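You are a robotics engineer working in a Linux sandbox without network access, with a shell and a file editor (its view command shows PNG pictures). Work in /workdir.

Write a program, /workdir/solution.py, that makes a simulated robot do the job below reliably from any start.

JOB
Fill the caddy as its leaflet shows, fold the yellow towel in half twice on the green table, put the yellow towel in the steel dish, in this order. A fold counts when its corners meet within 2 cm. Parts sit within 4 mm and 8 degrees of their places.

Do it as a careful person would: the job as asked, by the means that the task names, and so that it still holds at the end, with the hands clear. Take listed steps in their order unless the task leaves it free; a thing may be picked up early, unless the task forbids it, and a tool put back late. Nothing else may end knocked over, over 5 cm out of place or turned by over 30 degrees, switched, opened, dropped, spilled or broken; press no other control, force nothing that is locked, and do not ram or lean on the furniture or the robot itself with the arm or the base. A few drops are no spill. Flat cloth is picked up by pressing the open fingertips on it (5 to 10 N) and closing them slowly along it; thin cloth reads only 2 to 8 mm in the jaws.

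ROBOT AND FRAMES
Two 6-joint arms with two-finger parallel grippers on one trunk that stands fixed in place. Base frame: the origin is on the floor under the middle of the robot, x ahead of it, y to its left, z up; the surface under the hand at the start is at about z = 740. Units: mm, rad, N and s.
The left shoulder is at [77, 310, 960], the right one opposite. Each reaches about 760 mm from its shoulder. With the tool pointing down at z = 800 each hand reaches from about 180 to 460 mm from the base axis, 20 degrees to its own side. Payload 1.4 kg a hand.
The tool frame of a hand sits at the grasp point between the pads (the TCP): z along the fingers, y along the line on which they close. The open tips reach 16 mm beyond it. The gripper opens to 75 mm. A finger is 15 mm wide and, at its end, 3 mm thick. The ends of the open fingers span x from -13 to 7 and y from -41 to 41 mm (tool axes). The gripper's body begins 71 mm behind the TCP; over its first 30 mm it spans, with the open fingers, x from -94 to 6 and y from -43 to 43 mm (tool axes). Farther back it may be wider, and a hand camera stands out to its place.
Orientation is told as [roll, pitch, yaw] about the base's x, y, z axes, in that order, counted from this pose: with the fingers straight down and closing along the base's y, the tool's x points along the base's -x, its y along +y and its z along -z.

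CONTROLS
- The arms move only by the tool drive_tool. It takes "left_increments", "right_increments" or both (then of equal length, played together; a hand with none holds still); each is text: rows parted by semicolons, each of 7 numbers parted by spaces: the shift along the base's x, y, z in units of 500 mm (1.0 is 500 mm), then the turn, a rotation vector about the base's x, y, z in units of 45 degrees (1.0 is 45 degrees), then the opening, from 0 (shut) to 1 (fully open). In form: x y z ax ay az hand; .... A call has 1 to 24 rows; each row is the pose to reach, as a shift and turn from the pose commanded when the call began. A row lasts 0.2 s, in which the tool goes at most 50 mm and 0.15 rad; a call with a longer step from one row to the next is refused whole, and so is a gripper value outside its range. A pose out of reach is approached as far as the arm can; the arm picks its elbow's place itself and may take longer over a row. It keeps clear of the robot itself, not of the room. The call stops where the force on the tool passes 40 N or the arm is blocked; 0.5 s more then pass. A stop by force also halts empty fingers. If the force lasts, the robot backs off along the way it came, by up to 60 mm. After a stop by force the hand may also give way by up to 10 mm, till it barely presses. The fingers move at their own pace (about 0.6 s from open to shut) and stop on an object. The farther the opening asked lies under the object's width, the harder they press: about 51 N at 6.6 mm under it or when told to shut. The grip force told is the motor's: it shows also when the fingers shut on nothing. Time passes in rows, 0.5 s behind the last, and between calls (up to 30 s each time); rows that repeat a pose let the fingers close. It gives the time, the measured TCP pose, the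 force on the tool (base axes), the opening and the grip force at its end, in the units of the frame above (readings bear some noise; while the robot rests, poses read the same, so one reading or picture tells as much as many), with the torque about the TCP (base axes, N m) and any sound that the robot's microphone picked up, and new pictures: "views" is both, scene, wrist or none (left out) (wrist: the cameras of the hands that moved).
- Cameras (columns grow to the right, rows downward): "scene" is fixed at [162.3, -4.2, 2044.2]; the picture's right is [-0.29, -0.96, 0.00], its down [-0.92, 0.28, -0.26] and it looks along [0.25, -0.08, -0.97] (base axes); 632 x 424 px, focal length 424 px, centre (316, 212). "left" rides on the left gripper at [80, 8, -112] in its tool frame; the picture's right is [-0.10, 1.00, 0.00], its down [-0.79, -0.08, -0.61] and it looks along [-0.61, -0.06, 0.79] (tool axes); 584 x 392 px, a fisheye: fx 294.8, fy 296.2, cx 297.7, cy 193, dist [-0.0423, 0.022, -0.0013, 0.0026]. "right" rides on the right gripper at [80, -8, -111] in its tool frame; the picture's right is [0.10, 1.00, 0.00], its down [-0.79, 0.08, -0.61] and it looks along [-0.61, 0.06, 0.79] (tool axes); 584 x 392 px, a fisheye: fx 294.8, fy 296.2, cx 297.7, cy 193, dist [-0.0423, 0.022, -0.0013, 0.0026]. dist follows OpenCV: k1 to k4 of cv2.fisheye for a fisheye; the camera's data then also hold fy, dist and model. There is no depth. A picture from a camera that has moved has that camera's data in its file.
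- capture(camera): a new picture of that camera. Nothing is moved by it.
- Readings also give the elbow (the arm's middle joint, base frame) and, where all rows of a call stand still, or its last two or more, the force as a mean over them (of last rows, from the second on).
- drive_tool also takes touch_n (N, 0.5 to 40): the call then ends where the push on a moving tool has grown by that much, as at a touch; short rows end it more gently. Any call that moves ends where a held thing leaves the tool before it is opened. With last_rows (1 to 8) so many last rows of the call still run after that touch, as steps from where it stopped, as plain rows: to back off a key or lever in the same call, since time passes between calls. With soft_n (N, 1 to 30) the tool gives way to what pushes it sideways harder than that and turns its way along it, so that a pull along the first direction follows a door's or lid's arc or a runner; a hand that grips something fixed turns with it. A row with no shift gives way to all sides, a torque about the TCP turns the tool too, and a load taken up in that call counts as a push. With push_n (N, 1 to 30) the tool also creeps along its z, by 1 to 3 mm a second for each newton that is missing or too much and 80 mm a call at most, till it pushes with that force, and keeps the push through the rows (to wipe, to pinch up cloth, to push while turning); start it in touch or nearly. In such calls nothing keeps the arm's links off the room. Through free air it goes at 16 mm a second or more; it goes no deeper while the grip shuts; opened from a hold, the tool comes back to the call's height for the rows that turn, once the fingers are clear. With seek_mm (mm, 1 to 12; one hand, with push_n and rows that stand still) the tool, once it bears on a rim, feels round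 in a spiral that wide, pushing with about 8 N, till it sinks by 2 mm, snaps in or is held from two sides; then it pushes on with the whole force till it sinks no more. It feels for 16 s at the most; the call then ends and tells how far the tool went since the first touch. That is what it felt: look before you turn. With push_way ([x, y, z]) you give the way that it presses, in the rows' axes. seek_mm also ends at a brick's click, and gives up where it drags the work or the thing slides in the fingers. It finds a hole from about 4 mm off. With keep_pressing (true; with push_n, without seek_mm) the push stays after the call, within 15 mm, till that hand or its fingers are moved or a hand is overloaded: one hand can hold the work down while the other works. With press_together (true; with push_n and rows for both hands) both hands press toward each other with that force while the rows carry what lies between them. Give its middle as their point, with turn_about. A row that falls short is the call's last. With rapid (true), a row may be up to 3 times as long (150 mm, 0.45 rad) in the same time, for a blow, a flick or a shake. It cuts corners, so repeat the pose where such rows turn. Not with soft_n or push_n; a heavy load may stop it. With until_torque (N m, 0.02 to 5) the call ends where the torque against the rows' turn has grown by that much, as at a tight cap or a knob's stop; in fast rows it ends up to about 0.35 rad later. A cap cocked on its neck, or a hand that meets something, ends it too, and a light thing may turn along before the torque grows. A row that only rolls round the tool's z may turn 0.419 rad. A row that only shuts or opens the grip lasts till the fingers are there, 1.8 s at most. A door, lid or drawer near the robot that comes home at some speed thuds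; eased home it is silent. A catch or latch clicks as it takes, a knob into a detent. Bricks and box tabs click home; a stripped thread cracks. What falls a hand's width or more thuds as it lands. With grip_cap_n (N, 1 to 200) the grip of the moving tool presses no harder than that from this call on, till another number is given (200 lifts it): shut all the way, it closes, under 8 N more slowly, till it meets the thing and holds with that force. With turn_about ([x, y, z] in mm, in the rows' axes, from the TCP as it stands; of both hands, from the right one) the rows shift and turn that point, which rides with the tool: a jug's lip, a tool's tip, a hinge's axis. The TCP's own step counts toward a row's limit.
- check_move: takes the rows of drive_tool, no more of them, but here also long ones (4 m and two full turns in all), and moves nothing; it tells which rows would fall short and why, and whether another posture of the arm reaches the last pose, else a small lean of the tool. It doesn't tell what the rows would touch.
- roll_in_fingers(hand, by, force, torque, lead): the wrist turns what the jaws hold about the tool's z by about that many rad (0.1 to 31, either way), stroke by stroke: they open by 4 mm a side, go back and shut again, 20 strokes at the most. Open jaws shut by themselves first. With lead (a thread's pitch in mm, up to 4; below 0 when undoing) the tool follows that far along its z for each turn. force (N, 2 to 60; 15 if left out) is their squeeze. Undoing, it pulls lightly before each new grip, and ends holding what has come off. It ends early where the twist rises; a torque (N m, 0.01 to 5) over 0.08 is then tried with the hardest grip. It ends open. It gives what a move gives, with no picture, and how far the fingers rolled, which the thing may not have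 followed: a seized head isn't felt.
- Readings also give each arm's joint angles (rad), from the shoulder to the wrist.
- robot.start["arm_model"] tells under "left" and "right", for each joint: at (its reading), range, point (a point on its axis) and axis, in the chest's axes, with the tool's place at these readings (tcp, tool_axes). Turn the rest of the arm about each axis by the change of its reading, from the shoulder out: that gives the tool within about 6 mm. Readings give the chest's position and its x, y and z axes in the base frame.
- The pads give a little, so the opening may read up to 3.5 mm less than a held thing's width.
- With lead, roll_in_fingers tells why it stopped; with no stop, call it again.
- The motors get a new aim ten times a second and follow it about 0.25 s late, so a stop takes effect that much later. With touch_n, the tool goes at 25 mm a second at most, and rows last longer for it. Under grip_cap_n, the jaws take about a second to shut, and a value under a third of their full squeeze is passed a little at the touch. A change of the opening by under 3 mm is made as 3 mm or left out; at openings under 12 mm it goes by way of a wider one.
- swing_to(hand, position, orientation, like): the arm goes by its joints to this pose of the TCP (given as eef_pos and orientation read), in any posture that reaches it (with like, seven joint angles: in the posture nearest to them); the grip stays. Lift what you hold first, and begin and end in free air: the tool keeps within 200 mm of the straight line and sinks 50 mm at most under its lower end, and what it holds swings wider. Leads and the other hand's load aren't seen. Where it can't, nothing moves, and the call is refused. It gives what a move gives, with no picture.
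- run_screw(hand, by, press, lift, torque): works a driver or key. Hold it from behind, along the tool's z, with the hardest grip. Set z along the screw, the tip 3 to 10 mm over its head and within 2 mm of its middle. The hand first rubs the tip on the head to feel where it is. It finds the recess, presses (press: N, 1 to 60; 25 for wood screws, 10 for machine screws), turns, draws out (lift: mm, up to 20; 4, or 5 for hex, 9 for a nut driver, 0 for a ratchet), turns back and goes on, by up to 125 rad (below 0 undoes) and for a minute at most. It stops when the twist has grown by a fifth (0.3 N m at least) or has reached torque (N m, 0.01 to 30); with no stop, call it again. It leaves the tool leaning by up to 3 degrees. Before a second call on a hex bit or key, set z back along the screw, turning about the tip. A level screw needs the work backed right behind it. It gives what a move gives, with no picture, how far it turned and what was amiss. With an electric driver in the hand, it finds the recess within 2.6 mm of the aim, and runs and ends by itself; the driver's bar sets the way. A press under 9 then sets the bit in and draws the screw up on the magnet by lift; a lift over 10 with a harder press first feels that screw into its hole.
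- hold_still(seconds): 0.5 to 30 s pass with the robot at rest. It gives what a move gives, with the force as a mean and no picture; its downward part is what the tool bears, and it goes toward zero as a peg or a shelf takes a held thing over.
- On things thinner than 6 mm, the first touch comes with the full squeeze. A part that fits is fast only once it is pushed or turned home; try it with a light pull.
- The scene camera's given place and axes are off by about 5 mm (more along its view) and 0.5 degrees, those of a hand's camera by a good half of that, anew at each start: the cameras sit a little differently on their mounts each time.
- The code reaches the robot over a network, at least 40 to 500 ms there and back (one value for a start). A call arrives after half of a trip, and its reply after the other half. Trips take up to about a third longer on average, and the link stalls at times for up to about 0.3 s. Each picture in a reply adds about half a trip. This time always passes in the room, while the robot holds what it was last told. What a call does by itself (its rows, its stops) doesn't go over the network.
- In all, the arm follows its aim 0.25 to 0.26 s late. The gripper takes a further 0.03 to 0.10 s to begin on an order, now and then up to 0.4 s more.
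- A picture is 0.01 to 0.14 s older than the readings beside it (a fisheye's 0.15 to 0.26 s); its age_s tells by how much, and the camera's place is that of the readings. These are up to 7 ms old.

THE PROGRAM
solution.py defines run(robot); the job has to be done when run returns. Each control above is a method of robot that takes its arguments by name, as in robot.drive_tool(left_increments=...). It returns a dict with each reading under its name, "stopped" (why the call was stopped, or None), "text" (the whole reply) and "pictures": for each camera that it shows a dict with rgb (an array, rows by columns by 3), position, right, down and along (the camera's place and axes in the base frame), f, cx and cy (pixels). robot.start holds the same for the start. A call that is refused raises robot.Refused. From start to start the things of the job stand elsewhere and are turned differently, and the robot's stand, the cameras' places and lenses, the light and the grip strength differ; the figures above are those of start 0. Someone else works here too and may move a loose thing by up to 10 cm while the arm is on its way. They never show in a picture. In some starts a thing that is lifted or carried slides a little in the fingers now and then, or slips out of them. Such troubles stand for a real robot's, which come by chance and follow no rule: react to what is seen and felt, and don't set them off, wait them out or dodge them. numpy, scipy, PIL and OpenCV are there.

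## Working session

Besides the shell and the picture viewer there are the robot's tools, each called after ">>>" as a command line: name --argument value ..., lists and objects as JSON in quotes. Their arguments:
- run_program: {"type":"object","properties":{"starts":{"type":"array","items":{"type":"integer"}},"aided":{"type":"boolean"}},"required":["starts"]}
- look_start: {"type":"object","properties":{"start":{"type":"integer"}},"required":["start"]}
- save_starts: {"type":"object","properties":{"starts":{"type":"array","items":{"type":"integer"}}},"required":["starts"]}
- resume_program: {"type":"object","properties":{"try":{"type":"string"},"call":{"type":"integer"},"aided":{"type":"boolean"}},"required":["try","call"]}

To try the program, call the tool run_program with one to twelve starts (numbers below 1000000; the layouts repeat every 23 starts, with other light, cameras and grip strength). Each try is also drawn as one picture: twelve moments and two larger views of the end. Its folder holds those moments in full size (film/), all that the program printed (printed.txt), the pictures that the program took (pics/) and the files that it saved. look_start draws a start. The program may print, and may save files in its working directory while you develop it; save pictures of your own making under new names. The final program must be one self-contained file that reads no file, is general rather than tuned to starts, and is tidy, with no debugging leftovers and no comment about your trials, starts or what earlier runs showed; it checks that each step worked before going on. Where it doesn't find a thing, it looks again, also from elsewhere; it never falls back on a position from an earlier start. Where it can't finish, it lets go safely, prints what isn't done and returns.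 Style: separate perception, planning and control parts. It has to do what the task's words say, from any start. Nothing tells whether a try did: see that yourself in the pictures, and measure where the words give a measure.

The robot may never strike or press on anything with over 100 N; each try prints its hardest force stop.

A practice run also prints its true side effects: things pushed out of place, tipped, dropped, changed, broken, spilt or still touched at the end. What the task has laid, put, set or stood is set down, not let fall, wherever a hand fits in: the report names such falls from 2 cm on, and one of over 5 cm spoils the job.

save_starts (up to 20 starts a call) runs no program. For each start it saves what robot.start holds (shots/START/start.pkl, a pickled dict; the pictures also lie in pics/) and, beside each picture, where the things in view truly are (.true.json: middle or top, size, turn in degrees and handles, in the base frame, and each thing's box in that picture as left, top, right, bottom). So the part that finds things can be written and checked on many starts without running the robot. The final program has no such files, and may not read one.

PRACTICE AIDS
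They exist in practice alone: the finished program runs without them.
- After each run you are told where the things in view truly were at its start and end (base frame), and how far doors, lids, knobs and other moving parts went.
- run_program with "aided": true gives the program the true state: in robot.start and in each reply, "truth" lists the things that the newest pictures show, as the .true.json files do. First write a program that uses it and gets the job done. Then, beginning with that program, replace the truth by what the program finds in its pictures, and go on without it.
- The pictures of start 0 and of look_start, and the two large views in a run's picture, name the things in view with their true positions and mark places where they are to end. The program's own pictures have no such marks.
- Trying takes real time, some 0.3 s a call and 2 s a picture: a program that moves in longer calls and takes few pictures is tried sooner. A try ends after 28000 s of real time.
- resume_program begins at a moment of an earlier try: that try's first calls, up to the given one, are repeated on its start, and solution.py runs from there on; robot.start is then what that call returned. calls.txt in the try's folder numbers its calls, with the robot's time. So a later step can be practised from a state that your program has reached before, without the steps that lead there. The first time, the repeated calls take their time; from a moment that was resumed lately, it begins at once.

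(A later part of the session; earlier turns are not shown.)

```bash
cd /workdir; sed -n 1,420p src/i_towel.py
```

```text
from h_caddy import *  # build: drop

# ======================================================================================
# Control: taking and leaving cloth
# ======================================================================================


class Hold:
    """Cloth in a hand: the opening that gathered it, and toward which finger (1 or -1 along y) its edge lies."""

    def __init__(self, opening, edge, pinch=None):
        self.opening, self.edge, self.pinch = opening, edge, pinch


class ClothHands:
    """The ways in which the hands take cloth and leave it."""

    def __init__(self, operator):
        self.operator, self.rig, self.scene, self.space = operator, operator.rig, operator.scene, operator.space
        self.planner = ClothPlanner(self.space)
        self.holds = {}

    def map_towel(self, middle, size=150.0, cell=2.0, z=CLOTH_Z):
        """Look at the towel from above till all of its outline is well seen."""
        self.operator.park("left")
        towel = TowelMap(middle, 225.0 * cell, cell, z)
        points = Grid(np.subtract(middle[:2], size), np.add(middle[:2], size), size).points(z).reshape(-1, 3)
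        for _ in range(4):
            view = self.operator.view("right", points, (300.0, 360.0, 420.0), towel.eyes)
            towel.add(view, self.scene.hidden("towel", "dish"))
            if not towel.area:
                self.scene.lost.add("towel")
                raise Trouble("the towel is not where it was")
            points = towel.doubtful(0.12)[::3]
            if len(points) < 2:
                break
            points = points + 25.0 * line_of_sight(towel.middle, points)[0]
        self.scene.things["towel"] = Heap(towel)
        return towel

    def sight(self, side, point, reach, under=0, z=CLOTH_Z):
        """The corner near the point as the hand's own camera shows it now, in the arm's terms; or None."""
        view = self.operator.look(side)
        patch = TowelMap(point, 130.0, 1.0, z)
        patch.add(view, self.scene.hidden("towel"))
        seen = patch.corner_near(point, reach)
        return seen and (seen.uppermost(view, under) if under else seen).placed(view.slack)

    def sight_edge(self, side, frame):
        """The frame, shifted onto the cloth's edge as the hand's own camera shows it now, in the arm's terms."""
        view = self.operator.look(side)
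        patch = TowelMap(frame.p, 130.0, 1.0, CLOTH_Z + LAYER)
        patch.add(view, self.scene.hidden("towel"))
        edge = patch.edge_near(frame)
        note('edge', side, edge and edge.p - frame.p)
        if edge is None:
            raise Trouble("the towel's edge is not where it was")
        return view.slack @ edge

    def hover(self, side, pose, opening):
        """Bring the hand to where its camera shows the cloth that it is to touch at this pose."""
        self.operator.note_arms()
        above = self.planner.sighting(side, pose, opening)
        if above is None:
            raise Trouble(f"the {side} hand cannot get at the towel")
        self.operator.go(side, above, opening, ignore=("towel",))

    def press(self, poses, force):
        """Bring the fingertips down to these poses from just above, and press them on the cloth."""
        rig = self.rig
        above = {side: pose.shifted(8.0 * UP) for side, pose in poses.items()}
        rig.follow({side: [pose] for side, pose in above.items()}, step=25.0)
        rig.settle(above, 1.0, 2)
        rig.nudge({side: rig.arms[side].give(pose, -force * UP, pose.to_world(FINGER_TIP * UP)) - 8.0 * np.eye(6)[2]
                   for side, pose in poses.items()}, step=10.0, rest=2)

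    def wipe(self, openings, still):
        """Bring the fingers to these openings slowly; one (1 or -1 along y; 0 for neither) stays where it is."""
        arms = self.rig.arms
        changes = {side: opening - arms[side].width for side, opening in openings.items()}
        shares = np.linspace(0.0, 1.0, 2 + round(max(map(abs, changes.values())) / 7.0))[1:]
        shifts = {side: -still[side] * changes[side] / 2 * unit(at_height(self.rig.hand(side).R[:, 1], 0.0))
                  for side in openings}
        done = self.rig.drive({side: [arms[side].aim.shifted(share * shifts[side]) for share in shares] for side in openings},
                              {side: list(arms[side].width + shares * changes[side]) for side in openings})
        if not done:
            self.rig.grip(openings, 2)
        return shifts

    def gather(self, side, pose, hold, force, least, most=FULL_OPENING):
        """Shut the open fingertips on the cloth, toward the inner one, and lift it a little; tells whether they hold enough."""
        self.press({side: pose}, force)
        shift = self.wipe({side: 0.0}, {side: -0.9 * hold.edge})[side]
        self.rig.move(side, pose.shifted(0.6 * shift + 18.0 * UP), step=12.0)
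        self.holds[side] = hold
        note('pinch', side, hold.opening, force, 'tilt', tilt_of(pose) * 57, 'width', self.rig.arms[side].width)
        if not least <= self.rig.arms[side].width <= most:
            self.leave({side: pose.shifted(0.6 * shift)})
        return side in self.holds

    def aim_at(self, pinch, reach):
        """Look at the corner from close by, and give the pinch of it as it is seen and the hand's pose; or None.

        A pinch from the top needs no more than the map, if the corner does not show well from there.
        """
        self.operator.note_arms()
        rough = self.planner.beside(pinch)
        if rough is None:
            return None
        self.hover(pinch.side, rough[1], pinch.opening)
        seen = self.sight(pinch.side, pinch.corner.point, reach, pinch.corner.under, pinch.rim)
        note('sight', pinch.side, seen and (seen.point - pinch.corner.point, round(seen.flaw, 1)))
        exact = seen and seen.inward @ pinch.corner.inward > 0.8 and self.planner.beside(pinch.anew(seen, pinch.grasps))
        return exact or (rough if pinch.grasp.out < 0.0 else None)

    def take_corner(self, pinch, reach=35.0):
        """Pinch the corner, by one grasp after the other until the fingers hold the layers that they are to."""
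        side, grasps = pinch.side, pinch.grasps
        for k, grasp in enumerate(grasps):
            aim = self.aim_at(pinch.anew(pinch.corner, grasps[k:]), reach)
            if aim is not None:
                pinch, pose = aim
                hold = Hold(grasp.opening, -np.sign(pose.R[:, 1] @ pinch.across), pinch)
                if self.gather(side, pose, hold, grasp.force, grasp.least, SINGLE_RIDGE if pinch.corner.under == 1 else FULL_OPENING):
                    return
        raise Trouble(f"the {side} hand does not get hold of the towel's corner")

    def scoop(self, scoop):
        """Shut the leaning hand on the cloth's edge."""
        side, rig, shares = scoop.side, self.rig, np.linspace(0.0, 1.0, 9)[1:]
        for deeper in (0.0, 5.0):
            self.hover(side, scoop.pose, scoop.OPENING)
            pose = scoop.pose.shifted(self.sight_edge(side, scoop.edge).p - scoop.edge.p - 0.4 * deeper * UP)
            rig.move(side, pose.shifted(8.0 * (UP - scoop.edge.R[:, 0])), pose, step=20.0)
            rig.settle({side: pose}, 1.0, 2)
            slide = scoop.slide + deeper * scoop.edge.R[:, 0]
            if not rig.drive({side: [rig.arms[side].aim.shifted(share * slide) for share in shares]},
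                             {side: list(scoop.OPENING * (1.0 - shares))}):
                rig.grip({side: 0.0}, 2)
            note('scoop', side, rig.arms[side].width)
            if rig.arms[side].width > 1.0:
                self.holds[side] = Hold(scoop.OPENING, 0.0)
                return
            self.slip_off(side, -scoop.edge.R[:, 0])
        raise Trouble(f"the {side} hand does not get hold of the towel's edge")

    def slip_off(self, side, away):
        """Open the leaning hand in the air and draw it back from the cloth."""
        self.holds.pop(side, None)
        self.rig.grip({side: 36.0}, 3)
        hand = self.rig.hand(side)
        self.rig.move(side, hand.shifted(-40.0 * hand.R[:, 2]), hand.shifted(60.0 * (away - hand.R[:, 2])), step=25.0)

    def back_out(self, side, away):
        """Open the leaning hand over the cloth, keeping its lower finger up, and draw it out from under what it held."""
        arm, hand = self.rig.arms[side], self.rig.hand(side)
        upward = np.sign(hand.R[2, 1]) * hand.R[:, 1]
        steps = ((12.0, 0.0), (18.0, 0.0), (24.0, 0.0), (30.0, 3.0), (36.0, 10.0), (40.0, 22.0), (40.0, 38.0), (40.0, 55.0))
        self.holds.pop(side)
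        self.rig.drive({side: [arm.aim.shifted(max(width - 22.0, 0.0) / 2 * upward + back * (away + UP / 4)) for width, back in steps]},
                       {side: [width for width, _ in steps]})
        self.operator.rise(side, 70.0)

    def check_holds(self):
        if any(self.rig.arms[side].width < 1.0 for side in self.holds):
            raise Trouble("the towel has slipped out of the fingers")

    def lift_off(self, poses):
        self.rig.follow({side: [self.space.lifted(side, pose, pose.p[2] + rise) or pose for rise in (10.0, 45.0)]
                         for side, pose in poses.items()}, step=15.0)

    def leave(self, poses, force=3.0):
        """Set the held cloth down, and wipe what the fingers have gathered flat again toward its edge."""
        self.press(poses, force)
        holds = {side: self.holds.pop(side) for side in poses}
        shifts = self.wipe({side: min(hold.opening + 12.0, FULL_OPENING) for side, hold in holds.items()},
                           {side: -hold.edge for side, hold in holds.items()})
        self.lift_off({side: pose.shifted(shifts[side]) for side, pose in poses.items()})

    def let_go(self):
        """Lower whatever cloth the hands still hold onto the table, open them and go up."""
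        downs = {}
        for side in self.holds:
            hand = self.rig.hand(side)
            poses = (self.planner.hand_at(side, at_height(hand.p + shift, CLOTH_Z + 15.0), bearing(-hand.R[:, 0]), lean=True)
                     for shift in (0.3 * (hand.p[2] - CLOTH_Z - 40.0) * heading(0.0), np.zeros(3)))
            downs[side] = next((pose for pose in poses if self.planner.free(side, pose, 50.0)), hand)
        self.holds = {}
        if downs:
            self.rig.follow({side: [pose] for side, pose in downs.items()}, step=25.0)
            self.rig.grip({side: 50.0 for side in downs}, 3)
        for side in SIDES:
            if self.rig.hand(side).p[2] < TABLE_Z + 110.0:
                self.operator.rise(side, 60.0)

    def drag(self, drag):
        """Take a corner and draw it along; it is left at the end, unless the other hand is to take its partner."""
        side = drag.pinch.side
        self.operator.park(other(side))
        self.take_corner(drag.pinch)
        self.rig.move(side, *drag.way[:-1], drag.way[-1].shifted(12.0 * UP), step=28.0)
        self.check_holds()
        if drag.partner is None:
            self.leave({side: drag.way[-1]})

    def haul(self, haul):
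        """Take the heap by its middle and slide it along the table."""
        side = haul.side
        self.operator.park(other(side))
        self.hover(side, haul.first, 60.0)
        if not self.gather(side, haul.first, Hold(60.0, 0.0), 8.0, 1.0):
            raise Trouble(f"the {side} hand does not get hold of the towel")
        self.rig.move(side, haul.last.shifted(15.0 * UP), haul.last.shifted(6.0 * UP), step=22.0)
        self.holds.pop(side)
        self.rig.grip({side: 55.0}, 3)
        self.operator.rise(side, 70.0)


# ======================================================================================
# Control: spreading, folding and stowing the towel
# ======================================================================================
ROUNDS = 60
# The corners of a fold are to look no farther apart than this; a picture makes their gap a little wider than it is.
MEETING = 20.5


def line_between(corners):
    """The frame on the line from the "right" to the "left" corner, with y that way, and the hem's span along it."""
    across = at_height(corners["left"] - corners["right"], 0.0)
    span = min(np.linalg.norm(across), TOWEL_WIDTH + 3.0)
    height = (corners["left"][2] + corners["right"][2]) / 2
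    return Pose(at_height(corners["right"] + span / 2 * unit(across), height), rot_z(bearing(across) - math.pi / 2)), span


class TowelWork(ClothHands):
    """Spreads the towel, folds it twice and lays it in the dish."""

    def __init__(self, operator):
        super().__init__(operator)
        self.tried, self.left_at, self.drags = [], None, 0
        self.folds, self.yaw, self.slides, self.stowed = 0, 0.0, 0, False
        self.skew, self.refolds, self.setbacks = SKEW, 0, 0

    def spread(self, towel):
        """Make one move toward holding a short hem in both hands; tells whether they now do."""
        for move in filter(None, self.planner.spreading_moves(towel, self.left_at, self.drags)):
            kind = (type(move), getattr(move, "partner", None) is None)
            if not any(kind == before and np.linalg.norm(move.point - point) < 15.0 for before, point in self.tried):
                break
        else:
            self.tried = []
            raise Trouble("no corner of the towel can be taken")
        self.tried = self.tried[-3:] + [(kind, move.point)]
        self.log_move(move)
        if isinstance(move, Haul):
            self.haul(move)
        elif isinstance(move, Pair):
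            self.take_pair(move)
        else:
            self.drags += 1
            self.drag(move)
            self.left_at = at_height(move.way[-1].to_world(TIP_REACH * UP), CLOTH_Z)
            if move.partner is not None:
                self.take_partner(other(move.pinch.side), move.partner)
        return len(self.holds) == 2

    def take_partner(self, side, expected):
        """Find the other end of the hem that one hand holds, and take it with this one; or else any likely corner."""
        held, patch = self.rig.hand(other(side)).p, TowelMap(expected, 260.0, 2.0)
        points = Grid(expected[:2] - 70.0, expected[:2] + 70.0, 70.0).points(CLOTH_Z).reshape(-1, 3)
        for _ in range(2):
            patch.add(self.operator.view(side, points, (260.0, 320.0, 380.0), patch.eyes), self.scene.hidden("towel", "dish"))
            partner = patch.hem_end(held, INWARD_HEM[side])
            self.log_map(patch, 'partner', expected, partner and (partner.point, round(partner.flaw, 1)))
            if partner is not None:
                break
        self.operator.note_arms()
        if partner is not None and self.planner.beside(hem_pinch(side, partner)):
            return self.take_corner(hem_pinch(side, partner))
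        for corner in [partner] if partner else [corner for corner in patch.corners() if corner.doubt < 0.0]:
            for _, _, pinch, stance in self.planner.rough_holds(side, corner, OUTWARD[side] * (corner.point - held)):
                if self.planner.beside(pinch):
                    self.take_corner(pinch)
                    self.holds[side].pinch = stance
                    return
        raise Trouble("the hem's other corner does not lie free")

    def take_pair(self, pair):
        self.operator.park("left")
        for side in SIDES[::-1]:
            self.take_corner(pair.pinches[side])
            self.holds[side].pinch = pair.stances[side]

    def pinches(self):
        return {side: self.holds[side].pinch for side in SIDES}

    def hem_hands(self, line, span, *stop):
        return self.planner.hem_hands(self.pinches(), line, span, *stop)

    def carry_hem(self, line, span, way, step=25.0, rest=1):
        """Carry the held side through these places (ahead, height), counted from a line on the table."""
        self.carry([self.hem_hands(line, span, *stop) for stop in way], step, rest)

    def carry(self, stops, step, rest=1):
        if None in stops:
            raise Trouble("the hands cannot carry the towel there")
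        if not self.rig.follow({side: [stop[side] for stop in stops] for side in SIDES}, step=step, rest=rest):
            raise Trouble("the hands were stopped with the towel")
        self.check_holds()

    def lift(self, site):
        """Lift the held hem off the table where it lies, and bring it over the site."""
        line = line_between({side: at_height(self.rig.hand(side).p, CLOTH_Z) for side in SIDES})[0]
        self.drags, self.left_at = 0, None
        for share in (0.3, 0.6, 1.0) if self.rig.hand("right").p[2] < TABLE_Z + 150.0 else ():
            stop = (0.0, 0.6 * share * TOWEL_LENGTH)
            if share == 1.0 or self.hem_hands(line.toward(site, share), TOWEL_WIDTH, *stop):
                self.carry_hem(line.toward(site, share), TOWEL_WIDTH, [stop], 30.0, 0)

    def hang(self, site, shake):
        self.carry_hem(site, TOWEL_WIDTH, [HANG], 35.0, 6)
        if shake:
            beats = [site.R @ beat for beat in [(30.0, 0.0, 0.0), (-20.0, 0.0, -55.0)] * 4 + [(0.0, 0.0, 0.0)] * 6]
            self.rig.drive({side: [self.rig.arms[side].aim.shifted(beat) for beat in beats] for side in SIDES}, rapid=True)
        self.log('hang')

    def lay_out(self):
        """Lay the hanging towel out away from the robot, which leaves its other hem free."""
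        site, way = self.planner.flat_site(self.pinches()) or (None, None)
        if site is None:
            raise Trouble("there is no room to lay the towel out")
        self.lift(site)
        self.hang(site, True)
        self.carry_hem(site, TOWEL_WIDTH, way)
        self.holds = {}
        self.rig.grip({side: 50.0 for side in SIDES}, 4)
        self.lift_off({side: self.rig.hand(side) for side in SIDES})
        self.scene.things["towel"].middle = site.to_world((TOWEL_LENGTH / 2, 0.0, 0.0))

    def lower_corners(self, line, reach):
        """The square corners near this line's ends, each as its own hand sees it."""
        found = {}
        for side in SIDES:
            seen = self.sight(side, line.to_world((0.0, OUTWARD[side] * TOWEL_WIDTH / 2, 0.0)), reach)
            note('lower', side, seen and (seen.point, round(seen.flaw, 1), line.R.T @ seen.inward * 10))
            if seen is not None and seen.flaw < 3.0 and seen.inward @ line.R @ unit((1.0, -OUTWARD[side], 0.0)) > 0.85:
                found[side] = seen.point
        return found

    def bring_over(self, line):
        """Bring the held hem over the half that lies on the table; gives the lower corners near this line, or None."""
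        self.carry_hem(line @ self.skew, TOWEL_WIDTH, OVER, 22.0, 0)
        corners = {}
        for shift in (0.0, -40.0):
            self.carry_hem(line @ self.skew, TOWEL_WIDTH, [(80.0 + shift, 55.0)], 22.0)
            corners.update(self.lower_corners(line.shifted((shift + 10.0) * line.R[:, 0]), 65.0))
            if len(corners) == 2:
                break
        self.log('near', False)
        if len(corners) == 2 and abs(np.linalg.norm(corners["left"] - corners["right"]) - TOWEL_WIDTH) < 12.0:
            return corners
        return None

    def lay_over(self, corners):
        """Set the held hem down on the lower corners, and see how well it meets them."""
        line, span = line_between(corners)
        self.carry_hem(line @ self.skew, span, [(STUB + 25.0, 30.0 + LAYER)], 15.0)
        corners.update(self.lower_corners(line, 15.0))
        line, span = line_between(corners)
        hands = self.hem_hands(line @ self.skew, span, STUB, 2 * LAYER - 4.0, False)
        if hands is None:
            raise Trouble("the hands cannot set the towel down")
        self.log('before', False)
        self.leave(hands, 2.0)
        self.log('left')
        self.folds, self.yaw = 1, bearing(line.R[:, 0])
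        self.scene.things["towel"].middle = line.to_world((ONCE_FOLDED[0] / 2, 0.0, 0.0))

    def fold_once(self):
        """Hang the towel by the hem that the hands hold, lay its lower half on the table and bring that hem back over it.

        If either hem is not straight, the towel is only laid out flatter.
        """
        note('widths', [(self.rig.arms[side].width, self.holds[side].pinch.exact) for side in SIDES])
        exact = all(hold.pinch.exact and self.rig.arms[side].width < SINGLE_EDGE for side, hold in self.holds.items())
        site = exact and self.planner.fold_site(self.pinches())
        if site:
            note('site', site.p, bearing(site.R[:, 0]))
            self.lift(site)
        for attempt in range(2 if site else 0):
            self.hang(site, attempt > 0)
            self.carry_hem(site, TOWEL_WIDTH, DRAPE)
            corners = self.bring_over(site)
            if corners is not None:
                return self.lay_over(corners)
        self.lay_out()

    def gap_at(self, folded, end, layers):
        """How far the uppermost layer falls short of the others at this end of the hems, along and across them; or None."""
        frame, eyes = folded.corner_frame(-1, OUTWARD[end]), []
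        points = frame.to_world([(x, y, 0.0) for x in (-20.0, 45.0) for y in (-20.0, 45.0)])
        for _ in range(2):
            view = self.operator.view("right", points, (230.0, 270.0), eyes)
            gap = shortfall(view, frame, layers)
            note('gap', end, gap, (view.camera.pose.p - frame.p).round())
            if gap is not None:
                return gap
            eyes.append(view.camera.pose.p)
        return None

    def first_fold_is_true(self, folded):
        """Whether the corners meet, and will after the second fold; if not, the next hem is aimed to make up for the miss."""
        leeway = 1.5 * self.refolds
        if not folded.fits(ONCE_FOLDED, 11.0 + leeway):
            return False
        left, right = (self.gap_at(folded, end, 2) for end in SIDES)
        if left is None or right is None:
            return self.refolds > 0
        if max(np.linalg.norm(left) - 2.0, math.hypot(left[0], INNER_GAIN - left[1]), np.linalg.norm(right) + 2.0) < MEETING - 2.0 + leeway:
            return True
```

```bash
cd /workdir; sed -n 420,600p src/i_towel.py; cat src/j_job.py; cat src/x2.py
```

```text
            return True
        misses = np.clip([left[0] - 2.0, right[0] - 2.0, left[1] - INNER_GAIN / 2], -10.0, 10.0) / 2
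        self.skew = self.skew @ Pose((-misses[:2].mean(), misses[2], 0.0), rot_z((misses[0] - misses[1]) / TOWEL_WIDTH))
        return False

    def second_fold_is_true(self, folded):
        leeway = max(self.refolds - 2.0, 0.0) + 1.5 * bool(self.slides)
        if not folded.fits(TWICE_FOLDED, 15.0 + 2.0 * leeway):
            return False
        gap = self.gap_at(folded, "right", 4)
        return gap is None or np.linalg.norm(gap) < MEETING + leeway

    def unfold(self, folded):
        """Take the once folded towel by its upper hem, and lay it out."""
        pair = self.planner.pair([folded.corner(-1, OUTWARD[side], 1) for side in SIDES], 1.4)
        if pair is not None:
            self.take_pair(pair)
        self.folds, self.refolds = 0, self.refolds + 1
        if pair is not None:
            self.lay_out()

    def turn_back(self, folded):
        """Open the second fold again."""
        drag = self.planner.turning_back(folded, self.stowed)
        if drag is not None:
            self.drag(drag)
            self.scene.things["towel"].middle = at_height(drag.way[-1].p + 110.0 * unit(drag.point - drag.way[-1].p), CLOTH_Z)
        self.folds, self.refolds, self.slides, self.stowed = int(drag is not None), self.refolds + 1, 0, False

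    def follow_corner(self, page, reach):
        """Count the page's stops from where the staying corner now is, within `reach`; gives how far that has slid."""
        view = self.operator.look("right")
        frame = view.slack.inverse() @ page.base
        ends = layer_ends(view, frame, CLOTH_Z, False, reach / 2 - 5.0, reach + 5.0)
        note('staying', page.base.p, ends)
        if ends is None or np.linalg.norm(ends) > reach:
            return 0.0
        page.base = page.base.shifted(page.base.R @ ends)
        return np.linalg.norm(ends)

    def lay_page(self, page, stops):
        way = [page.at("right", *stop) for stop in stops]
        if None in way:
            raise Trouble("the right hand cannot lay the towel's side down")
        self.rig.move("right", *way, step=14.0)
        self.rig.settle({"right": way[-1]}, 1.5, 1)

    def fold_again(self, page):
        """Turn the left side of the once folded towel over onto its right side."""
        across = page.base.R[:, 1]
        self.take_corner(page.pinch)
        self.log('held', False)
        self.lay_page(page, [(page.base.to_local(self.rig.hand("right").to_world(TIP_REACH * UP))[1], 22.0, 0.45)])
        self.scoop(page.scoop)
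        self.log('shut', False)
        self.carry([page.both(*stop) for stop in page.RISING], 16.0)
        self.follow_corner(page, 40.0)
        self.log('top', False)
        self.carry([page.both(*stop) for stop in page.FALLING], 16.0)
        self.log('near')
        self.slip_off("left", across)
        self.lay_page(page, page.LAYING)
        slid = self.follow_corner(page, 20.0)
        self.log('laid', False)
        if slid > 4.0:
            self.lay_page(page, page.LAYING[1:])
            self.log('laid2')
        self.back_out("right", -across)
        self.log('out')
        self.folds, self.yaw = 2, bearing(page.base.R[:, 0])
        self.scene.things["towel"].middle = page.result().frame.p

    def find_dish(self):
        dish = self.scene.things["dish"].pose
        points = dish.to_world([(x, y, 15.0) for x in (-160.0, 0.0, 160.0) for y in (-130.0, 0.0, 130.0)])
        views = []
        for _ in range(2):
            views.append(self.operator.view("right", points, (330.0, 380.0, 430.0), [view.camera.pose.p for view in views]))
        found = search_dish(views, self.scene.calibration)
        note('dish', dish.p, found and found.pose.p)
        if found is None:
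            raise Trouble("the dish is not where it was")
        self.scene.things["dish"] = found

    def take_spine(self, pinch):
        """Pinch all layers of the twice folded towel by the middle of its spine."""
        for grasp in pinch.grasps:
            pinch = pinch.anew(pinch.corner, [grasp])
            pose, middle = self.planner.pinch_hand(pinch), pinch.corner.point + pinch.inset * pinch.corner.ahead
            if pose is None:
                break
            self.hover("right", pose, grasp.opening)
            pose = pose.shifted(self.sight_edge("right", Pose(middle, rot_z(bearing(pinch.corner.behind)))).p - middle)
            if self.gather("right", pose, Hold(grasp.opening, -np.sign(pose.R[:, 1] @ pinch.across)), grasp.force, 5.5):
                return
        raise Trouble("the right hand does not get hold of all the layers")

    def stow(self, folded):
        """Slide the twice folded towel over the rim into the dish, or as far toward it as one hold allows."""
        if not self.slides:
            self.find_dish()
        slide, rig = self.planner.stowing(folded) or self.planner.stowing(folded, 3), self.rig
        if slide is None:
            raise Trouble("the right hand cannot bring the towel to the dish")
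        note('stow', slide.pinch.sense, slide.complete, [round(tilt_of(pose), 2) for pose in slide.way[::3]])
        self.take_spine(slide.pinch)
        self.log('pinched')
        last = slide.way[-1]
        self.yaw, self.scene.things["towel"].middle = bearing(slide.result.frame.R[:, 0]), slide.result.frame.p
        rig.move("right", *slide.way, step=15.0)
        self.slides, self.stowed = self.slides + 1, slide.complete
        self.holds["right"].edge = 0.0
        self.leave({"right": last.shifted((-4.0 if slide.complete else 6.0 - SLIDE_HEIGHT) * UP)})

    def find_towel(self):
        if "towel" in self.scene.lost or "towel" not in self.scene.things:
            self.scene.lost.discard("towel")
            self.operator.survey()
        if "towel" not in self.scene.things:
            raise Trouble("the towel cannot be found")
        size, cell = (100.0, 1.5) if self.folds else (150.0, 2.0)
        return self.map_towel(self.scene.things["towel"].middle, size, cell, DISH_FLOOR + LAYER if self.stowed else CLOTH_Z)

    def lies_in_dish(self, folded):
        corners = self.scene.things["dish"].pose.to_local([corner.point for corner in folded.corners()])
        return np.all(np.abs(corners[:, :2]) < np.add(DISH_HALF[:2], 8.0))

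    def advance(self):
        """Look at the towel and take the next step, or a step back if it lies badly; tells whether none is left."""
        towel = self.find_towel()
        folded, stuck = towel.rectangle(self.yaw) if self.folds else None, self.setbacks >= 3
        self.log_map(towel, 'rect' if folded else 'hems', self.folds, folded and (folded.frame.p, round(bearing(folded.frame.R[:, 0]), 2), folded.size, round(folded.stray)))
        if self.folds == 2 and folded.fits(TWICE_FOLDED, 55.0) and self.setbacks < 5:
            if stuck or not self.second_fold_is_true(folded) or self.stowed and not self.lies_in_dish(folded):
                self.turn_back(folded)
            elif self.stowed:
                return True
            else:
                self.stow(folded)
        elif self.folds and folded.fits(ONCE_FOLDED, 70.0) and self.setbacks < 5:
            page, self.folds = Page(self.planner, folded), 1
            if not stuck and page.is_feasible() and self.first_fold_is_true(folded):
                self.fold_again(page)
            else:
                self.unfold(folded)
        else:
            self.folds, self.slides, self.stowed = 0, 0, False
            if self.spread(towel):
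                self.fold_once()
        self.setbacks = 0
        return False

    def finish(self):
        """Fold the towel twice and lay it in the dish."""
        for _ in range(ROUNDS):
            try:
                if self.advance():
                    return
            except Trouble as trouble:
                note('TROUBLE', trouble)
                print(f"Trying again: {trouble}.")
                self.setbacks += 1
                self.let_go()
        raise Trouble("the towel does not come right")
from i_towel import *  # build: drop

# ======================================================================================
# The job
# ======================================================================================


class Job:
    def __init__(self, robot):
        self.operator = Operator(robot)
        self.caddy, self.towel = CaddyWork(self.operator), TowelWork(self.operator)

    def look_round(self):
        for _ in STATION_SHIFTS:
            self.operator.survey()
            missing = {"caddy", "dish", "towel"} - set(self.operator.scene.things)
            if not missing:
                return
        raise Trouble(f"the {' and the '.join(sorted(missing))} cannot be found")

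    def do(self):
        self.look_round()
        self.caddy.fill()
        berth = self.towel.planner.caddy_berth()
        if self.operator.calibration.caddy.p[1] < berth:
            self.caddy.slide_to(berth)
        self.towel.finish()

    def clear_hands(self):
        """Put down whatever the hands hold and take them out of the way."""
        steps = [functools.partial(self.caddy.set_down, side, load.name) for side, load in self.operator.loads.items() if load]
        for step in (*steps, self.towel.let_go, *(functools.partial(self.operator.park, side) for side in SIDES)):
            try:
                step()
            except Trouble as trouble:
                print(f"While clearing the hands, {trouble}.")

    def undone(self):
        steps = [f"put the {name} in the caddy" for name in SEATS if name not in self.operator.scene.seated]
        steps += ["fold the towel once", "fold the towel a second time"][self.towel.folds:]
        return steps + ["put the towel in the dish"] * (not self.towel.stowed)


def run(robot):
    job = Job(robot)
    try:
        job.do()
    except Trouble as trouble:
        print(f"Giving up: {trouble}.")
    job.clear_hands()
    print(f"Not done: {', '.join(job.undone())}." if job.undone() else "Done.")
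"""dev-only: towel experiments"""
from j_job import *
import j_job
from x1 import ticket,save,resume,tow
import dev,pickle,os,traceback
def top(op,M,tag):
    c=np.array(op.rig.robot.truth['yellow towel']['own_corners']); n=op.rig.robot.n
    im=np.nan_to_num(M.rgb).clip(0,255).astype(np.uint8)[::-1,::-1,::-1].copy(); px=lambda q:(int(M.grid.shape[1]-1-M.grid.cells(q)[1]),int(M.grid.shape[0]-1-M.grid.cells(q)[0]))
    for i,q in enumerate(c): cv2.circle(im,px(q),1,(0,0,255),-1); cv2.putText(im,str(i),(px(q)[0]+(-12,4,4,-12)[i],px(q)[1]+(12,-3,12,-3)[i]),0,.35,(0,0,255),1)
    for q in M.corners()[:5] if tag!='rect' else (): cv2.putText(im,'%.1f'%q.flaw,(px(q.point-30*q.inward)[0]-10,px(q.point-30*q.inward)[1]+4),0,.4,(255,255,255),1)
    o=px(M.middle) if M.area else (130,130); o=np.clip(o,130,M.grid.shape[0]-130); cv2.imwrite(f'top_{n:03d}_{tag}.png',im[o[1]-130:o[1]+130,o[0]-130:o[0]+130]); pickle.dump((M.grid,M.rgb,M.quality,M.bare,c),open(f'map_{n:03d}.pkl','wb'))
def stack(c,yaw=0.):
    """corner offsets in a frame of this yaw, lowest first"""
    c=np.array(c); i=lambda v:str(np.round(v).astype(int).tolist()).replace(' ',''); R=rot_z(-yaw)
    if distance.pdist(c[:,:2]).max()<120:
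        k=np.argsort(c[:,2]); c=c[k]; return 'four '+''.join(map(str,k))+i(c[0])+' '+' '.join(i(R@(q-c[0])) for q in c[1:])+' max %.0f'%distance.pdist(c[:,:2]).max()
    out=[]
    for pair in sorted(((0,1),(2,3)),key=lambda p:-(R@c[p[0]])[1]):
        a,b=sorted(c[list(pair)],key=lambda q:q[2]); out.append(i(a)+i(R@(b-a)))
    return 'pairs '+' '.join(out)
CAP=[560]
class Capped(Exception): pass
class Dev(TowelWork):
    yaw=0.; slides=0; setbacks=0; eyes=('right',)
    def corners(s): return s.rig.robot.truth['yellow towel']['own_corners']
    def st(s): return stack(s.corners(),s.yaw)
    def log(s,tag,shoot=True):
        if shoot:
            for k in s.eyes: s.rig.picture(k)
        t=s.rig.robot.truth['yellow towel']
        note(tag,s.st(),'' if t['call']==s.rig.robot.n else 'OLD','tips',*[s.rig.hand(k).to_world(19*UP).round() for k in s.holds],*(['dish',next((np.round(v[:2]) for k,v in s.rig.robot.truth['steel dish'].items() if k in('centre','top','top_centre')),list(s.rig.robot.truth['steel dish']))] if s.folds==2 else []))
    def log_map(s,M,tag,*more):
        top(s.operator,M,tag); note(tag,s.st() if tag=='rect' else np.array(s.corners()).astype(int)[:,:2].tolist(),*more)
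    def log_move(s,m):
        I=lambda p:np.round(p[:2]).astype(int).tolist(); c=np.array(s.corners()); who=lambda q:(lambda d:'%s/%.1f'%(d.argmin() if d.min()<25 else '-',q.doubt))(np.linalg.norm((c-q.point)[:,:2],axis=1))
        if isinstance(m,Haul): note('MOVE haul',m.side,I(m.first.p),I(m.last.p))
        elif isinstance(m,Pair): note('MOVE pair',*[(who(p.corner),I(p.corner.point)) for p in m.pinches.values()])
        else: note('MOVE','drag' if m.partner is None else 'tug',m.pinch.side,m.pinch.hem,who(m.pinch.corner),I(m.pinch.corner.point),I(m.way[-1].p),m.partner)
    def turn_back(s,f): note('MOVE back'); super().turn_back(f)
    def unfold(s,f): note('MOVE unfold'); super().unfold(f)
    def lift(s,site): s.yaw=bearing(site.R[:,0]); super().lift(site)
    def advance(s):
        if s.rig.robot.n>CAP[0]+(60 if s.folds==2 else 0) and not s.stowed: raise Capped()
        save(s.operator,'r%03d'%s.rig.robot.n,s); print('round',s.rig.robot.n,s.folds,s.st() if s.folds else '')
        return super().advance()
    def fold_again(s,page):
        super().fold_again(page); note('==',s.st())
def wedge(op):
    pose=op.scene.things['leaflet'].pose; slope=unit((LEAFLET_HEIGHT,0.,LEAFLET_HALF[0]))
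    op.scene.things['leaflet']=Block(pose,[slope,slope*(-1,1,1),(0,1,0),(0,-1,0),UP],[LEAFLET_HALF[0]*slope[0]]*2+[LEAFLET_HALF[1]]*2+[LEAFLET_HEIGHT])
def guard(T,f):
    try: f()
    except Trouble as e: print('TROUBLE',e,T.rig.robot.n,T.st()); note('TROUBLE',e)
class DevCaddy(CaddyWork):
    def fill(s):
        try: super().fill()
        except Trouble as e:
            print('CADDY FAILED',e); note('CADDY FAILED',e); save(s.operator,'failed')
            for side,load in s.operator.loads.items():
                if load: s.set_down(side,load.name)
        save(s.operator,'caddy')
def main(robot):
    j_job.TowelWork=Dev; j_job.CaddyWork=DevCaddy; robot=dev.Recorder(robot)
    try: j_job.run(robot)
    except Capped: print('CAPPED')
    except Exception: print(traceback.format_exc()[-900:]); note(traceback.format_exc())
    print(robot.n,stack(robot.truth['yellow towel']['own_corners']))
```

```bash
cd /workdir; sed -n 1,330p src/e_cloth.py
```

```text
from e_transfer import *  # build: drop

# ======================================================================================
# Planning: pinching, dragging and folding cloth
# ======================================================================================
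SIGHT_DISTANCE = 90.0
OUTWARD = {"left": 1.0, "right": -1.0}
INWARD_HEM = {"left": "ahead", "right": "behind"}
# Dragged by a corner, the bulk of the cloth follows this far behind, with the short hem at this angle to it.
TRAIL, TRAIL_ANGLE = 200.0, 0.6


def tilt_of(pose):
    """The angle between the pose's z axis and the vertical."""
    return math.acos(min(1.0, abs(pose.R[2, 2])))


def polyline(points, spacing):
    """Points along the straight lines through these, at most `spacing` apart, without the first one."""
    return np.vstack([np.linspace(start, end, 2 + int(np.linalg.norm(end - start) / spacing))[1:]
                      for start, end in zip(points[:-1], points[1:])])


def trail(path, bulk):
    """Where the bulk of the cloth is while a corner goes along the path."""
    places = []
    for point in path:
        bulk = point + (bulk - point) * min(1.0, TRAIL / (np.linalg.norm(bulk - point) + 1e-6))
        places.append(bulk)
    return np.array(places)


def first_found(choices):
    return next((choice for choice in choices if choice is not None), None)


class Grasp:
    """A way to pinch so many layers: the fingers' opening and push, and how far the outer tip stands beyond the edge.

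    If it does, it stands on the table and turns the edge up; else both tips gather a ridge.
    """

    def __init__(self, layers, opening, out, force, inset=None):
        self.layers, self.opening, self.out, self.force = layers, opening, out, force
        inner = LAYER * layers * 0.55
        self.height, self.cant = (inner / 2, math.asin(inner / opening)) if out > 0.0 else (1.0 + LAYER * (layers - 1), 0.0)
        self.inset = inset or 8.0 + 8.0 * layers
        self.least = 2.6 * layers - 1.4


# By layers, in the order in which they are tried.
BY_EDGE = {1: [Grasp(1, 40.0, 10.0, 7.0), Grasp(1, 48.0, 10.0, 8.0), Grasp(1, 52.0, 12.0, 10.0)],
           2: [Grasp(2, 48.0, 10.0, 11.0, 42.0), Grasp(2, 52.0, 12.0, 12.0, 42.0), Grasp(2, 58.0, 12.0, 13.0, 42.0)]}
BY_SPINE = [Grasp(3, opening, 8.0, force, TWICE_FOLDED[0] / 2) for opening, force in ((52.0, 10.0), (56.0, 12.0), (60.0, 14.0))]
FROM_TOP = [Grasp(1, 40.0, -8.0, 6.0), Grasp(1, 48.0, -8.0, 7.0), Grasp(1, 56.0, -8.0, 8.0)]
WELL_INSIDE = [Grasp(1, 40.0, -20.0, 6.0, 32.0), Grasp(1, 50.0, -20.0, 7.5, 32.0)]
# By the layers that are to stay below: the upper one of two, or the upper two of four.
UPPER_HALF = {1: [Grasp(1, opening, -12.0, force, 28.0) for opening, force in ((40.0, 5.0), (36.0, 3.0), (44.0, 6.5))],
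              2: [Grasp(2, opening, -12.0, force, 70.0) for opening, force in ((44.0, 6.0), (50.0, 8.0))]}
# A ridge of a single layer reads no more than this, and an edge no more than that.
SINGLE_RIDGE, SINGLE_EDGE = 7.2, 5.0


def grasp_lists(corner):
    """The series of grasps by which the corner may be taken, the best first."""
    if corner.under:
        return [UPPER_HALF[corner.under]]
    return [BY_EDGE[1][:1] + FROM_TOP] * int(corner.flaw < FLAT_FLAW) + [FROM_TOP, WELL_INSIDE]


class Pinch:
    """Two fingertips that close across a corner's hem "ahead" or "behind", by the first of these grasps.

    The hand looks along that hem (sense 1) or back (sense -1), turned by `toe` and with its tips tilted by `tilt`.
    """

    def __init__(self, side, corner, hem, grasps, sense=1.0, tilt=0.0, toe=0.0, rim=CLOTH_Z):
        self.side, self.corner, self.hem, self.grasps, self.grasp = side, corner, hem, grasps, grasps[0]
        self.sense, self.tilt, self.toe, self.rim, self.opening = sense, tilt, toe, rim, grasps[0].opening
        along, beside = (corner.ahead, corner.behind) if hem == "ahead" else (corner.behind, corner.ahead)
        inward, depth = unit(beside - (beside @ along) * along), self.opening - self.grasp.out
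        self.yaw, self.across = bearing(sense * along) + toe, rot_z(toe) @ inward
        self.cant = self.grasp.cant * np.sign(np.cross(heading(self.yaw), inward)[2])
        slant = np.clip((beside @ along) / max(beside @ inward, 0.1), 0.0, 0.5)
        self.exact, self.within = self.grasp.out > 0.0 and corner.flaw < 1.8, ["dish"] * (corner.under > 1)
        self.inset = self.grasp.inset + depth * slant + self.opening / 2 * abs(math.sin(toe))
        self.point = at_height(corner.point + self.inset * along + (depth - self.opening / 2) * inward,
                               TABLE_Z + self.grasp.height + LAYER * corner.under)

    def anew(self, corner, grasps, more_tilt=0.0):
        return Pinch(self.side, corner, self.hem, grasps, self.sense, self.tilt + more_tilt, self.toe, self.rim)


def hem_pinch(side, corner):
    """One of the two pinches that hold a hem: the hands face each other, tilted and toed out to make room."""
    tilt, toe = (0.15, 0.0) if side == "left" else (0.3, -0.3)
    return Pinch(side, corner, INWARD_HEM[side], BY_EDGE[1] + FROM_TOP[:2], 1.0, tilt, toe)


class Scoop:
    """A leaning hand that shuts on an edge of the cloth, from below and above. The frame's x runs inward from the edge."""

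    OPENING, CANT = 52.0, 0.6
    START = np.array([OPENING / 2 * math.cos(CANT), 0.0, 3.0 + (OPENING / 2 + 2.5) * math.sin(CANT)])
    END = np.array([OPENING * math.cos(CANT) - 4.0, 0.0, 8.0])

    def __init__(self, side, edge, pose):
        self.side, self.edge, self.pose, self.slide = side, edge, pose, edge.R @ (self.END - self.START)


# The held hem's way, as (ahead, height) from the line on which the corners are to meet: the towel hangs free,
# its lower half is draped on the table, and the hem comes back over it.
HANG, DRAPE, OVER = (-30.0, 400.0), ((15.0, 365.0), (112.0, 273.0), (243.0, 135.0)), ((177.0, 119.0), (115.0, 92.0))
# So much of the cloth falls beyond the fingers that let go of a hem.
STUB = 17.0
# In the second fold the inner layer gains this much on the outer one. The hem is laid askew in the first to allow for half of it.
INNER_GAIN = 26.5
SKEW = Pose((0.0, -7.5, 0.0), rot_z(10.0 / TOWEL_LENGTH))


class Page:
    """The second fold: the left side of the once folded towel is turned over onto its right side, like a page.

    The right hand has that side by the hems and the left one farther on. They lean apart to make room, and past
    the top the left one lets go. Stops are (across, height, the right hand's cant) from the corner that stays.
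    """

    HOLDS = {"right": 42.0, "left": 165.0}
    RISING, FALLING = ((232.0, 75.0, 0.3), (175.0, 128.0, 0.3)), ((120.0, 120.0, 0.45), (85.0, 92.0, 0.7))
    LAYING = ((52.0, 48.0, 0.9), (32.0, 24.0, 0.9))

    def __init__(self, planner, folded):
        self.planner, self.base = planner, Pose(at_height(folded.corner(-1, -1).point, TABLE_Z), folded.frame.R)
        self.pinch = Pinch("right", folded.corner(-1, 1), "behind", BY_EDGE[2], rim=CLOTH_Z + LAYER / 2)
        edge = self.base @ Pose((self.HOLDS["left"], folded.size[1] + 5.0, 0.0), rot_z(-math.pi / 2))
        self.scoop = Scoop("left", edge, self.hand("left", edge.to_world(Scoop.START), -Scoop.CANT, Scoop.OPENING))

    def hand(self, side, point, cant, opening=36.0):
        pose = self.planner.hand_at(side, point, bearing(self.base.R[:, 0]), cant=cant, most=0.4)
        return pose if self.planner.free(side, pose, opening) else None

    def at(self, side, across, height, cant):
        return self.hand(side, self.base.to_world((self.HOLDS[side], across, height)), cant)

    def both(self, across, height, cant):
        """The two hands at a stop, or None."""
        for more in np.arange(0.0, 0.5, 0.05):
            hands = {"right": self.at("right", across, height, cant + more / 2),
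                     "left": self.at("left", across, height, -Scoop.CANT - more)}
            if None not in hands.values() and self.planner.apart(hands, 36.0 if height < 100.0 > across else 5.0):
                return hands
        return None

    def is_feasible(self):
        return bool(self.scoop.pose and self.planner.pinch_hand(self.pinch) and all(self.at("right", *stop) for stop in self.LAYING)
                    and all(self.both(*stop) for stop in self.FALLING + self.RISING))

    def result(self):
        return Rectangle(self.base @ Pose((*TWICE_FOLDED / 2, CLOTH_Z - TABLE_Z), np.eye(3)), TWICE_FOLDED)


class Drag:
    """A corner's way over the table, as the poses of the hand that has pinched it.

    With `partner`, the hand keeps its hold, and the hem's other corner is expected there.
    """

    def __init__(self, pinch, way, cost=0.0, partner=None):
        self.pinch, self.way, self.cost, self.partner = pinch, way, cost, partner
        self.point = pinch.point


# The twice folded towel is drawn by its spine, which is held this far from the opposite side (its tail) and this high.
# It can turn about its tail and go straight ahead. The spine passes the dish's rim through these stops (ahead, height, lean):
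# the hand leans back by as much as the tail droops, else the outer layers would creep forward.
SLIDE_ARM, SLIDE_HEIGHT = 116.0, 20.0
ENTRY = ((-45.0, 45.0, 0.45), (5.0, 64.0, 0.75), (45.0, 58.0, 0.8), (70.0, 38.0, 0.8), (95.0, 20.0, 0.8), (128.0, 15.0, 0.7),
         (152.0, 14.0, 0.0))


def tail_of(folded):
    """The frame on the table at the middle of the twice folded towel's open side, with x toward its spine."""
    return Pose(at_height(folded.frame.to_world((0.0, -folded.size[1] / 2, 0.0)), TABLE_Z), folded.frame.R @ rot_z(math.pi / 2))


def with_tail(tail):
    return Rectangle(tail @ Pose((TWICE_FOLDED[1] / 2, 0.0, CLOTH_Z - TABLE_Z), rot_z(-math.pi / 2)), TWICE_FOLDED)


class Slide:
    """The twice folded towel's way, as the poses of the hand that has pinched its spine; it may end short of the dish."""

    def __init__(self, pinch, way, result, complete):
        self.pinch, self.way, self.result, self.complete = pinch, way, result, complete


class Haul:
    """The heap's way over the table, as the first and last pose of the hand that has its middle."""

    def __init__(self, side, first, last):
        self.side, self.first, self.last, self.point = side, first, last, first.p


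class Stance:
    """How a hand that has taken a corner roughly is to stand while the towel hangs, in the terms of a hem's pinch."""

    def __init__(self, inset, toe):
        self.inset, self.toe, self.tilt, self.opening, self.exact = inset, toe, 0.0, 0.0, False


class Pair:
    """Two corners that the hands take at once to lay the towel out: the pinch and the stance of each hand."""

    def __init__(self, pinches, stances):
        self.pinches, self.stances = pinches, stances
        self.point = np.mean([pinch.point for pinch in pinches.values()], axis=0)


class ClothPlanner:
    """Chooses where the towel is spread and folded, and the hands' poses on it."""

    def __init__(self, space):
        self.space, self.scene = space, space.scene

    def caddy_berth(self):
        """The least y of the caddy's middle that leaves room for the towel."""
        return min(270.0, self.scene.calibration.table.p[1] + TABLE_HALF[1] - CADDY_HALF[0] - 30.0)

    def front(self):
        """The place before the robot, between the caddy and the dish, at which the towel is spread."""
        calibration, dish = self.scene.calibration, self.scene.things["dish"].pose
        dish_edge = dish.p[1] + np.abs(dish.R[1, :2]) @ DISH_HALF[:2]
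        y = max(min(-50.0, calibration.caddy.p[1] - CADDY_HALF[0] - 200.0), dish_edge + 220.0)
        return np.array([max(350.0, calibration.table.p[0] - TABLE_HALF[0] + 110.0), y, CLOTH_Z])

    def room(self, points, *but):
        """The distance of each point on the table from its edges and from the things on it."""
        gaps = [thing.distance(points + 5.0 * UP) for name, thing in self.scene.things.items()
                if name not in ("towel", *but) and name not in self.scene.seated]
        return np.min(gaps if "table" in but else [*gaps, self.scene.calibration.inside_table(points)], axis=0)

    def room_for(self, cloth, *but):
        return self.room(polyline([corner.point for corner in cloth.corners() * 2][:5], 40.0), *but).min()

    def hand_at(self, side, point, yaw, tilt=0.0, rise=0.0, lean=False, most=0.85, cant=0.0):
        """The hand with its fingertips at the point, tilted as much more as it takes to reach there and `rise` higher.

        Without `lean` it tilts about the line on which the fingers close, so that both tips stay level.
        None if `most` is not enough.
        """
        azimuth = self.space.kinematics[side].azimuth(point)
        for more in np.arange(0.0, most + 0.01, 0.05):
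            axes = (rot(-more * heading(azimuth + math.pi / 2)) @ hand_axes(yaw, tilt, cant) if lean
                    else hand_axes(yaw, tilt + more * np.sign(math.cos(yaw - azimuth)), cant))
            pose = tip_pose(point, axes)
            if self.space.reaches(side, pose, 0.12) and self.space.reaches(side, pose.shifted(rise * UP), 0.08):
                return pose
        return None

    def free(self, side, pose, opening, *ignore):
        return pose is not None and self.space.clearance(side, pose, opening, ignore=("towel", "arm", *ignore)) > 6.0

    def pinch_hand(self, pinch):
        """The hand's pose for the pinch, or None."""
        pose = self.hand_at(pinch.side, pinch.point, pinch.yaw, pinch.tilt, 45.0, most=max(0.7 - pinch.tilt, 0.0), cant=pinch.cant)
        return pose if self.free(pinch.side, pose, pinch.opening, *pinch.within) else None

    def pinches(self, side, corner, tilts=(0.0,)):
        """The pinches by which the hand can take the corner, each with the hand's pose."""
        for hem, sense, tilt in itertools.product(("ahead", "behind"), (1.0, -1.0), tilts):
            options = (Pinch(side, corner, hem, grasps, sense, tilt) for grasps in grasp_lists(corner))
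            yield from itertools.islice(((pinch, pose) for pinch in options if (pose := self.pinch_hand(pinch))), 1)

    def beside(self, pinch):
        """The pinch, tilted as much more as it takes to keep clear of the other hand, and the hand's pose for it; or None."""
        for more in np.arange(0.0, 0.26, 0.05):
            tilted = pinch.anew(pinch.corner, pinch.grasps, more)
            pose = self.pinch_hand(tilted)
            if pose and self.space.clearance(pinch.side, pose, pinch.opening, ignore=("towel", *pinch.within)) > 5.0:
                return tilted, pose
        return None

    def sighting(self, side, pose, opening):
        """A pose a little way back from this one, from which the hand's camera shows what the fingers will touch; or None."""
        sign = np.sign(wrap(self.space.kinematics[side].azimuth(pose.p) - bearing(-pose.R[:, 0])))
        for turn, far in itertools.product((0.0, 0.15, 0.3, -0.15), (SIGHT_DISTANCE, 0.75 * SIGHT_DISTANCE)):
            axes = rot_z(sign * turn) @ pose.R
            back = Pose(pose.p - far * axes[:, 2], axes)
            back = self.space.lifted(side, back, back.p[2])
            if back and np.linalg.norm(back.p - pose.p) < 1.3 * far and self.space.clearance(side, back, opening, ignore=("towel",)) > 3.0:
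                return back
        return None

    def apart(self, hands, opening):
        return self.space.gap(*(self.space.balls(side, pose, opening) for side, pose in hands.items())) > 18.0

    # ---- Spreading ----

    def drag_way(self, pinch, path, turns, down):
        """The hand's poses that take the pinched corner along the path, turned by these angles, and maybe down; or None."""
        way, grasp = [], pinch.point + 10.0 * pinch.across - pinch.corner.point
        heights = np.where(self.scene.things["dish"].distance(path + 5.0 * UP) < 70.0, 60.0, 38.0)
        for point, turn, height in zip(path, turns, heights):
            last = down and len(way) == len(path) - 1
            point = at_height(point + rot_z(turn) @ grasp, CLOTH_Z + (0.0 if last else height))
            level = self.hand_at(pinch.side, point, pinch.yaw + turn, rise=45.0, most=0.7) if last else None
            way.append(level or self.hand_at(pinch.side, point, pinch.yaw + turn, rise=45.0, lean=True, most=0.7))
            if not self.free(pinch.side, way[-1], pinch.opening):
                return None
        return way

    def drag_by(self, pinch, path, inwards, down=True):
        """The drag by this pinch along the path, with the cloth about toward `inwards` from the corner; or None."""
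        turns = np.unwrap([0.0] + [bearing(inward) - bearing(pinch.corner.inward) for inward in inwards])[1:]
        shares = np.arange(1, len(path) + 1) / len(path)
        first = self.pinch_hand(pinch)
        for slack in (0.0, 0.3, -0.3, 0.6, -0.6, 0.9, -0.9) if first is not None else ():
            way = self.drag_way(pinch, path, turns * np.minimum(3.0 * shares, 1.0) + slack * shares, down)
            if way is not None:
                return Drag(pinch, way, abs(slack) + 2.0 * tilt_of(first) + tilt_of(way[-1]) + 3.0 * abs(way[-1].R[2, 1]))
        return None

    def drag(self, sides, corner, hem, path, inwards):
        """The best drag of the corner along the path, or None. A pinch across `hem` leaves the cloth flatter."""
        drags = filter(None, (self.drag_by(pinch, path, inwards) for side in sides for pinch, _ in self.pinches(side, corner)))
        return min(drags, key=lambda drag: drag.cost + 0.7 * (drag.pinch.hem != hem) - 0.03 * drag.pinch.grasp.out, default=None)

    def stretch(self, towel, corner, turns, least_room=-100.0):
        """The best drag that draws the corner out of the heap, so that its short hem straightens; or None.
```

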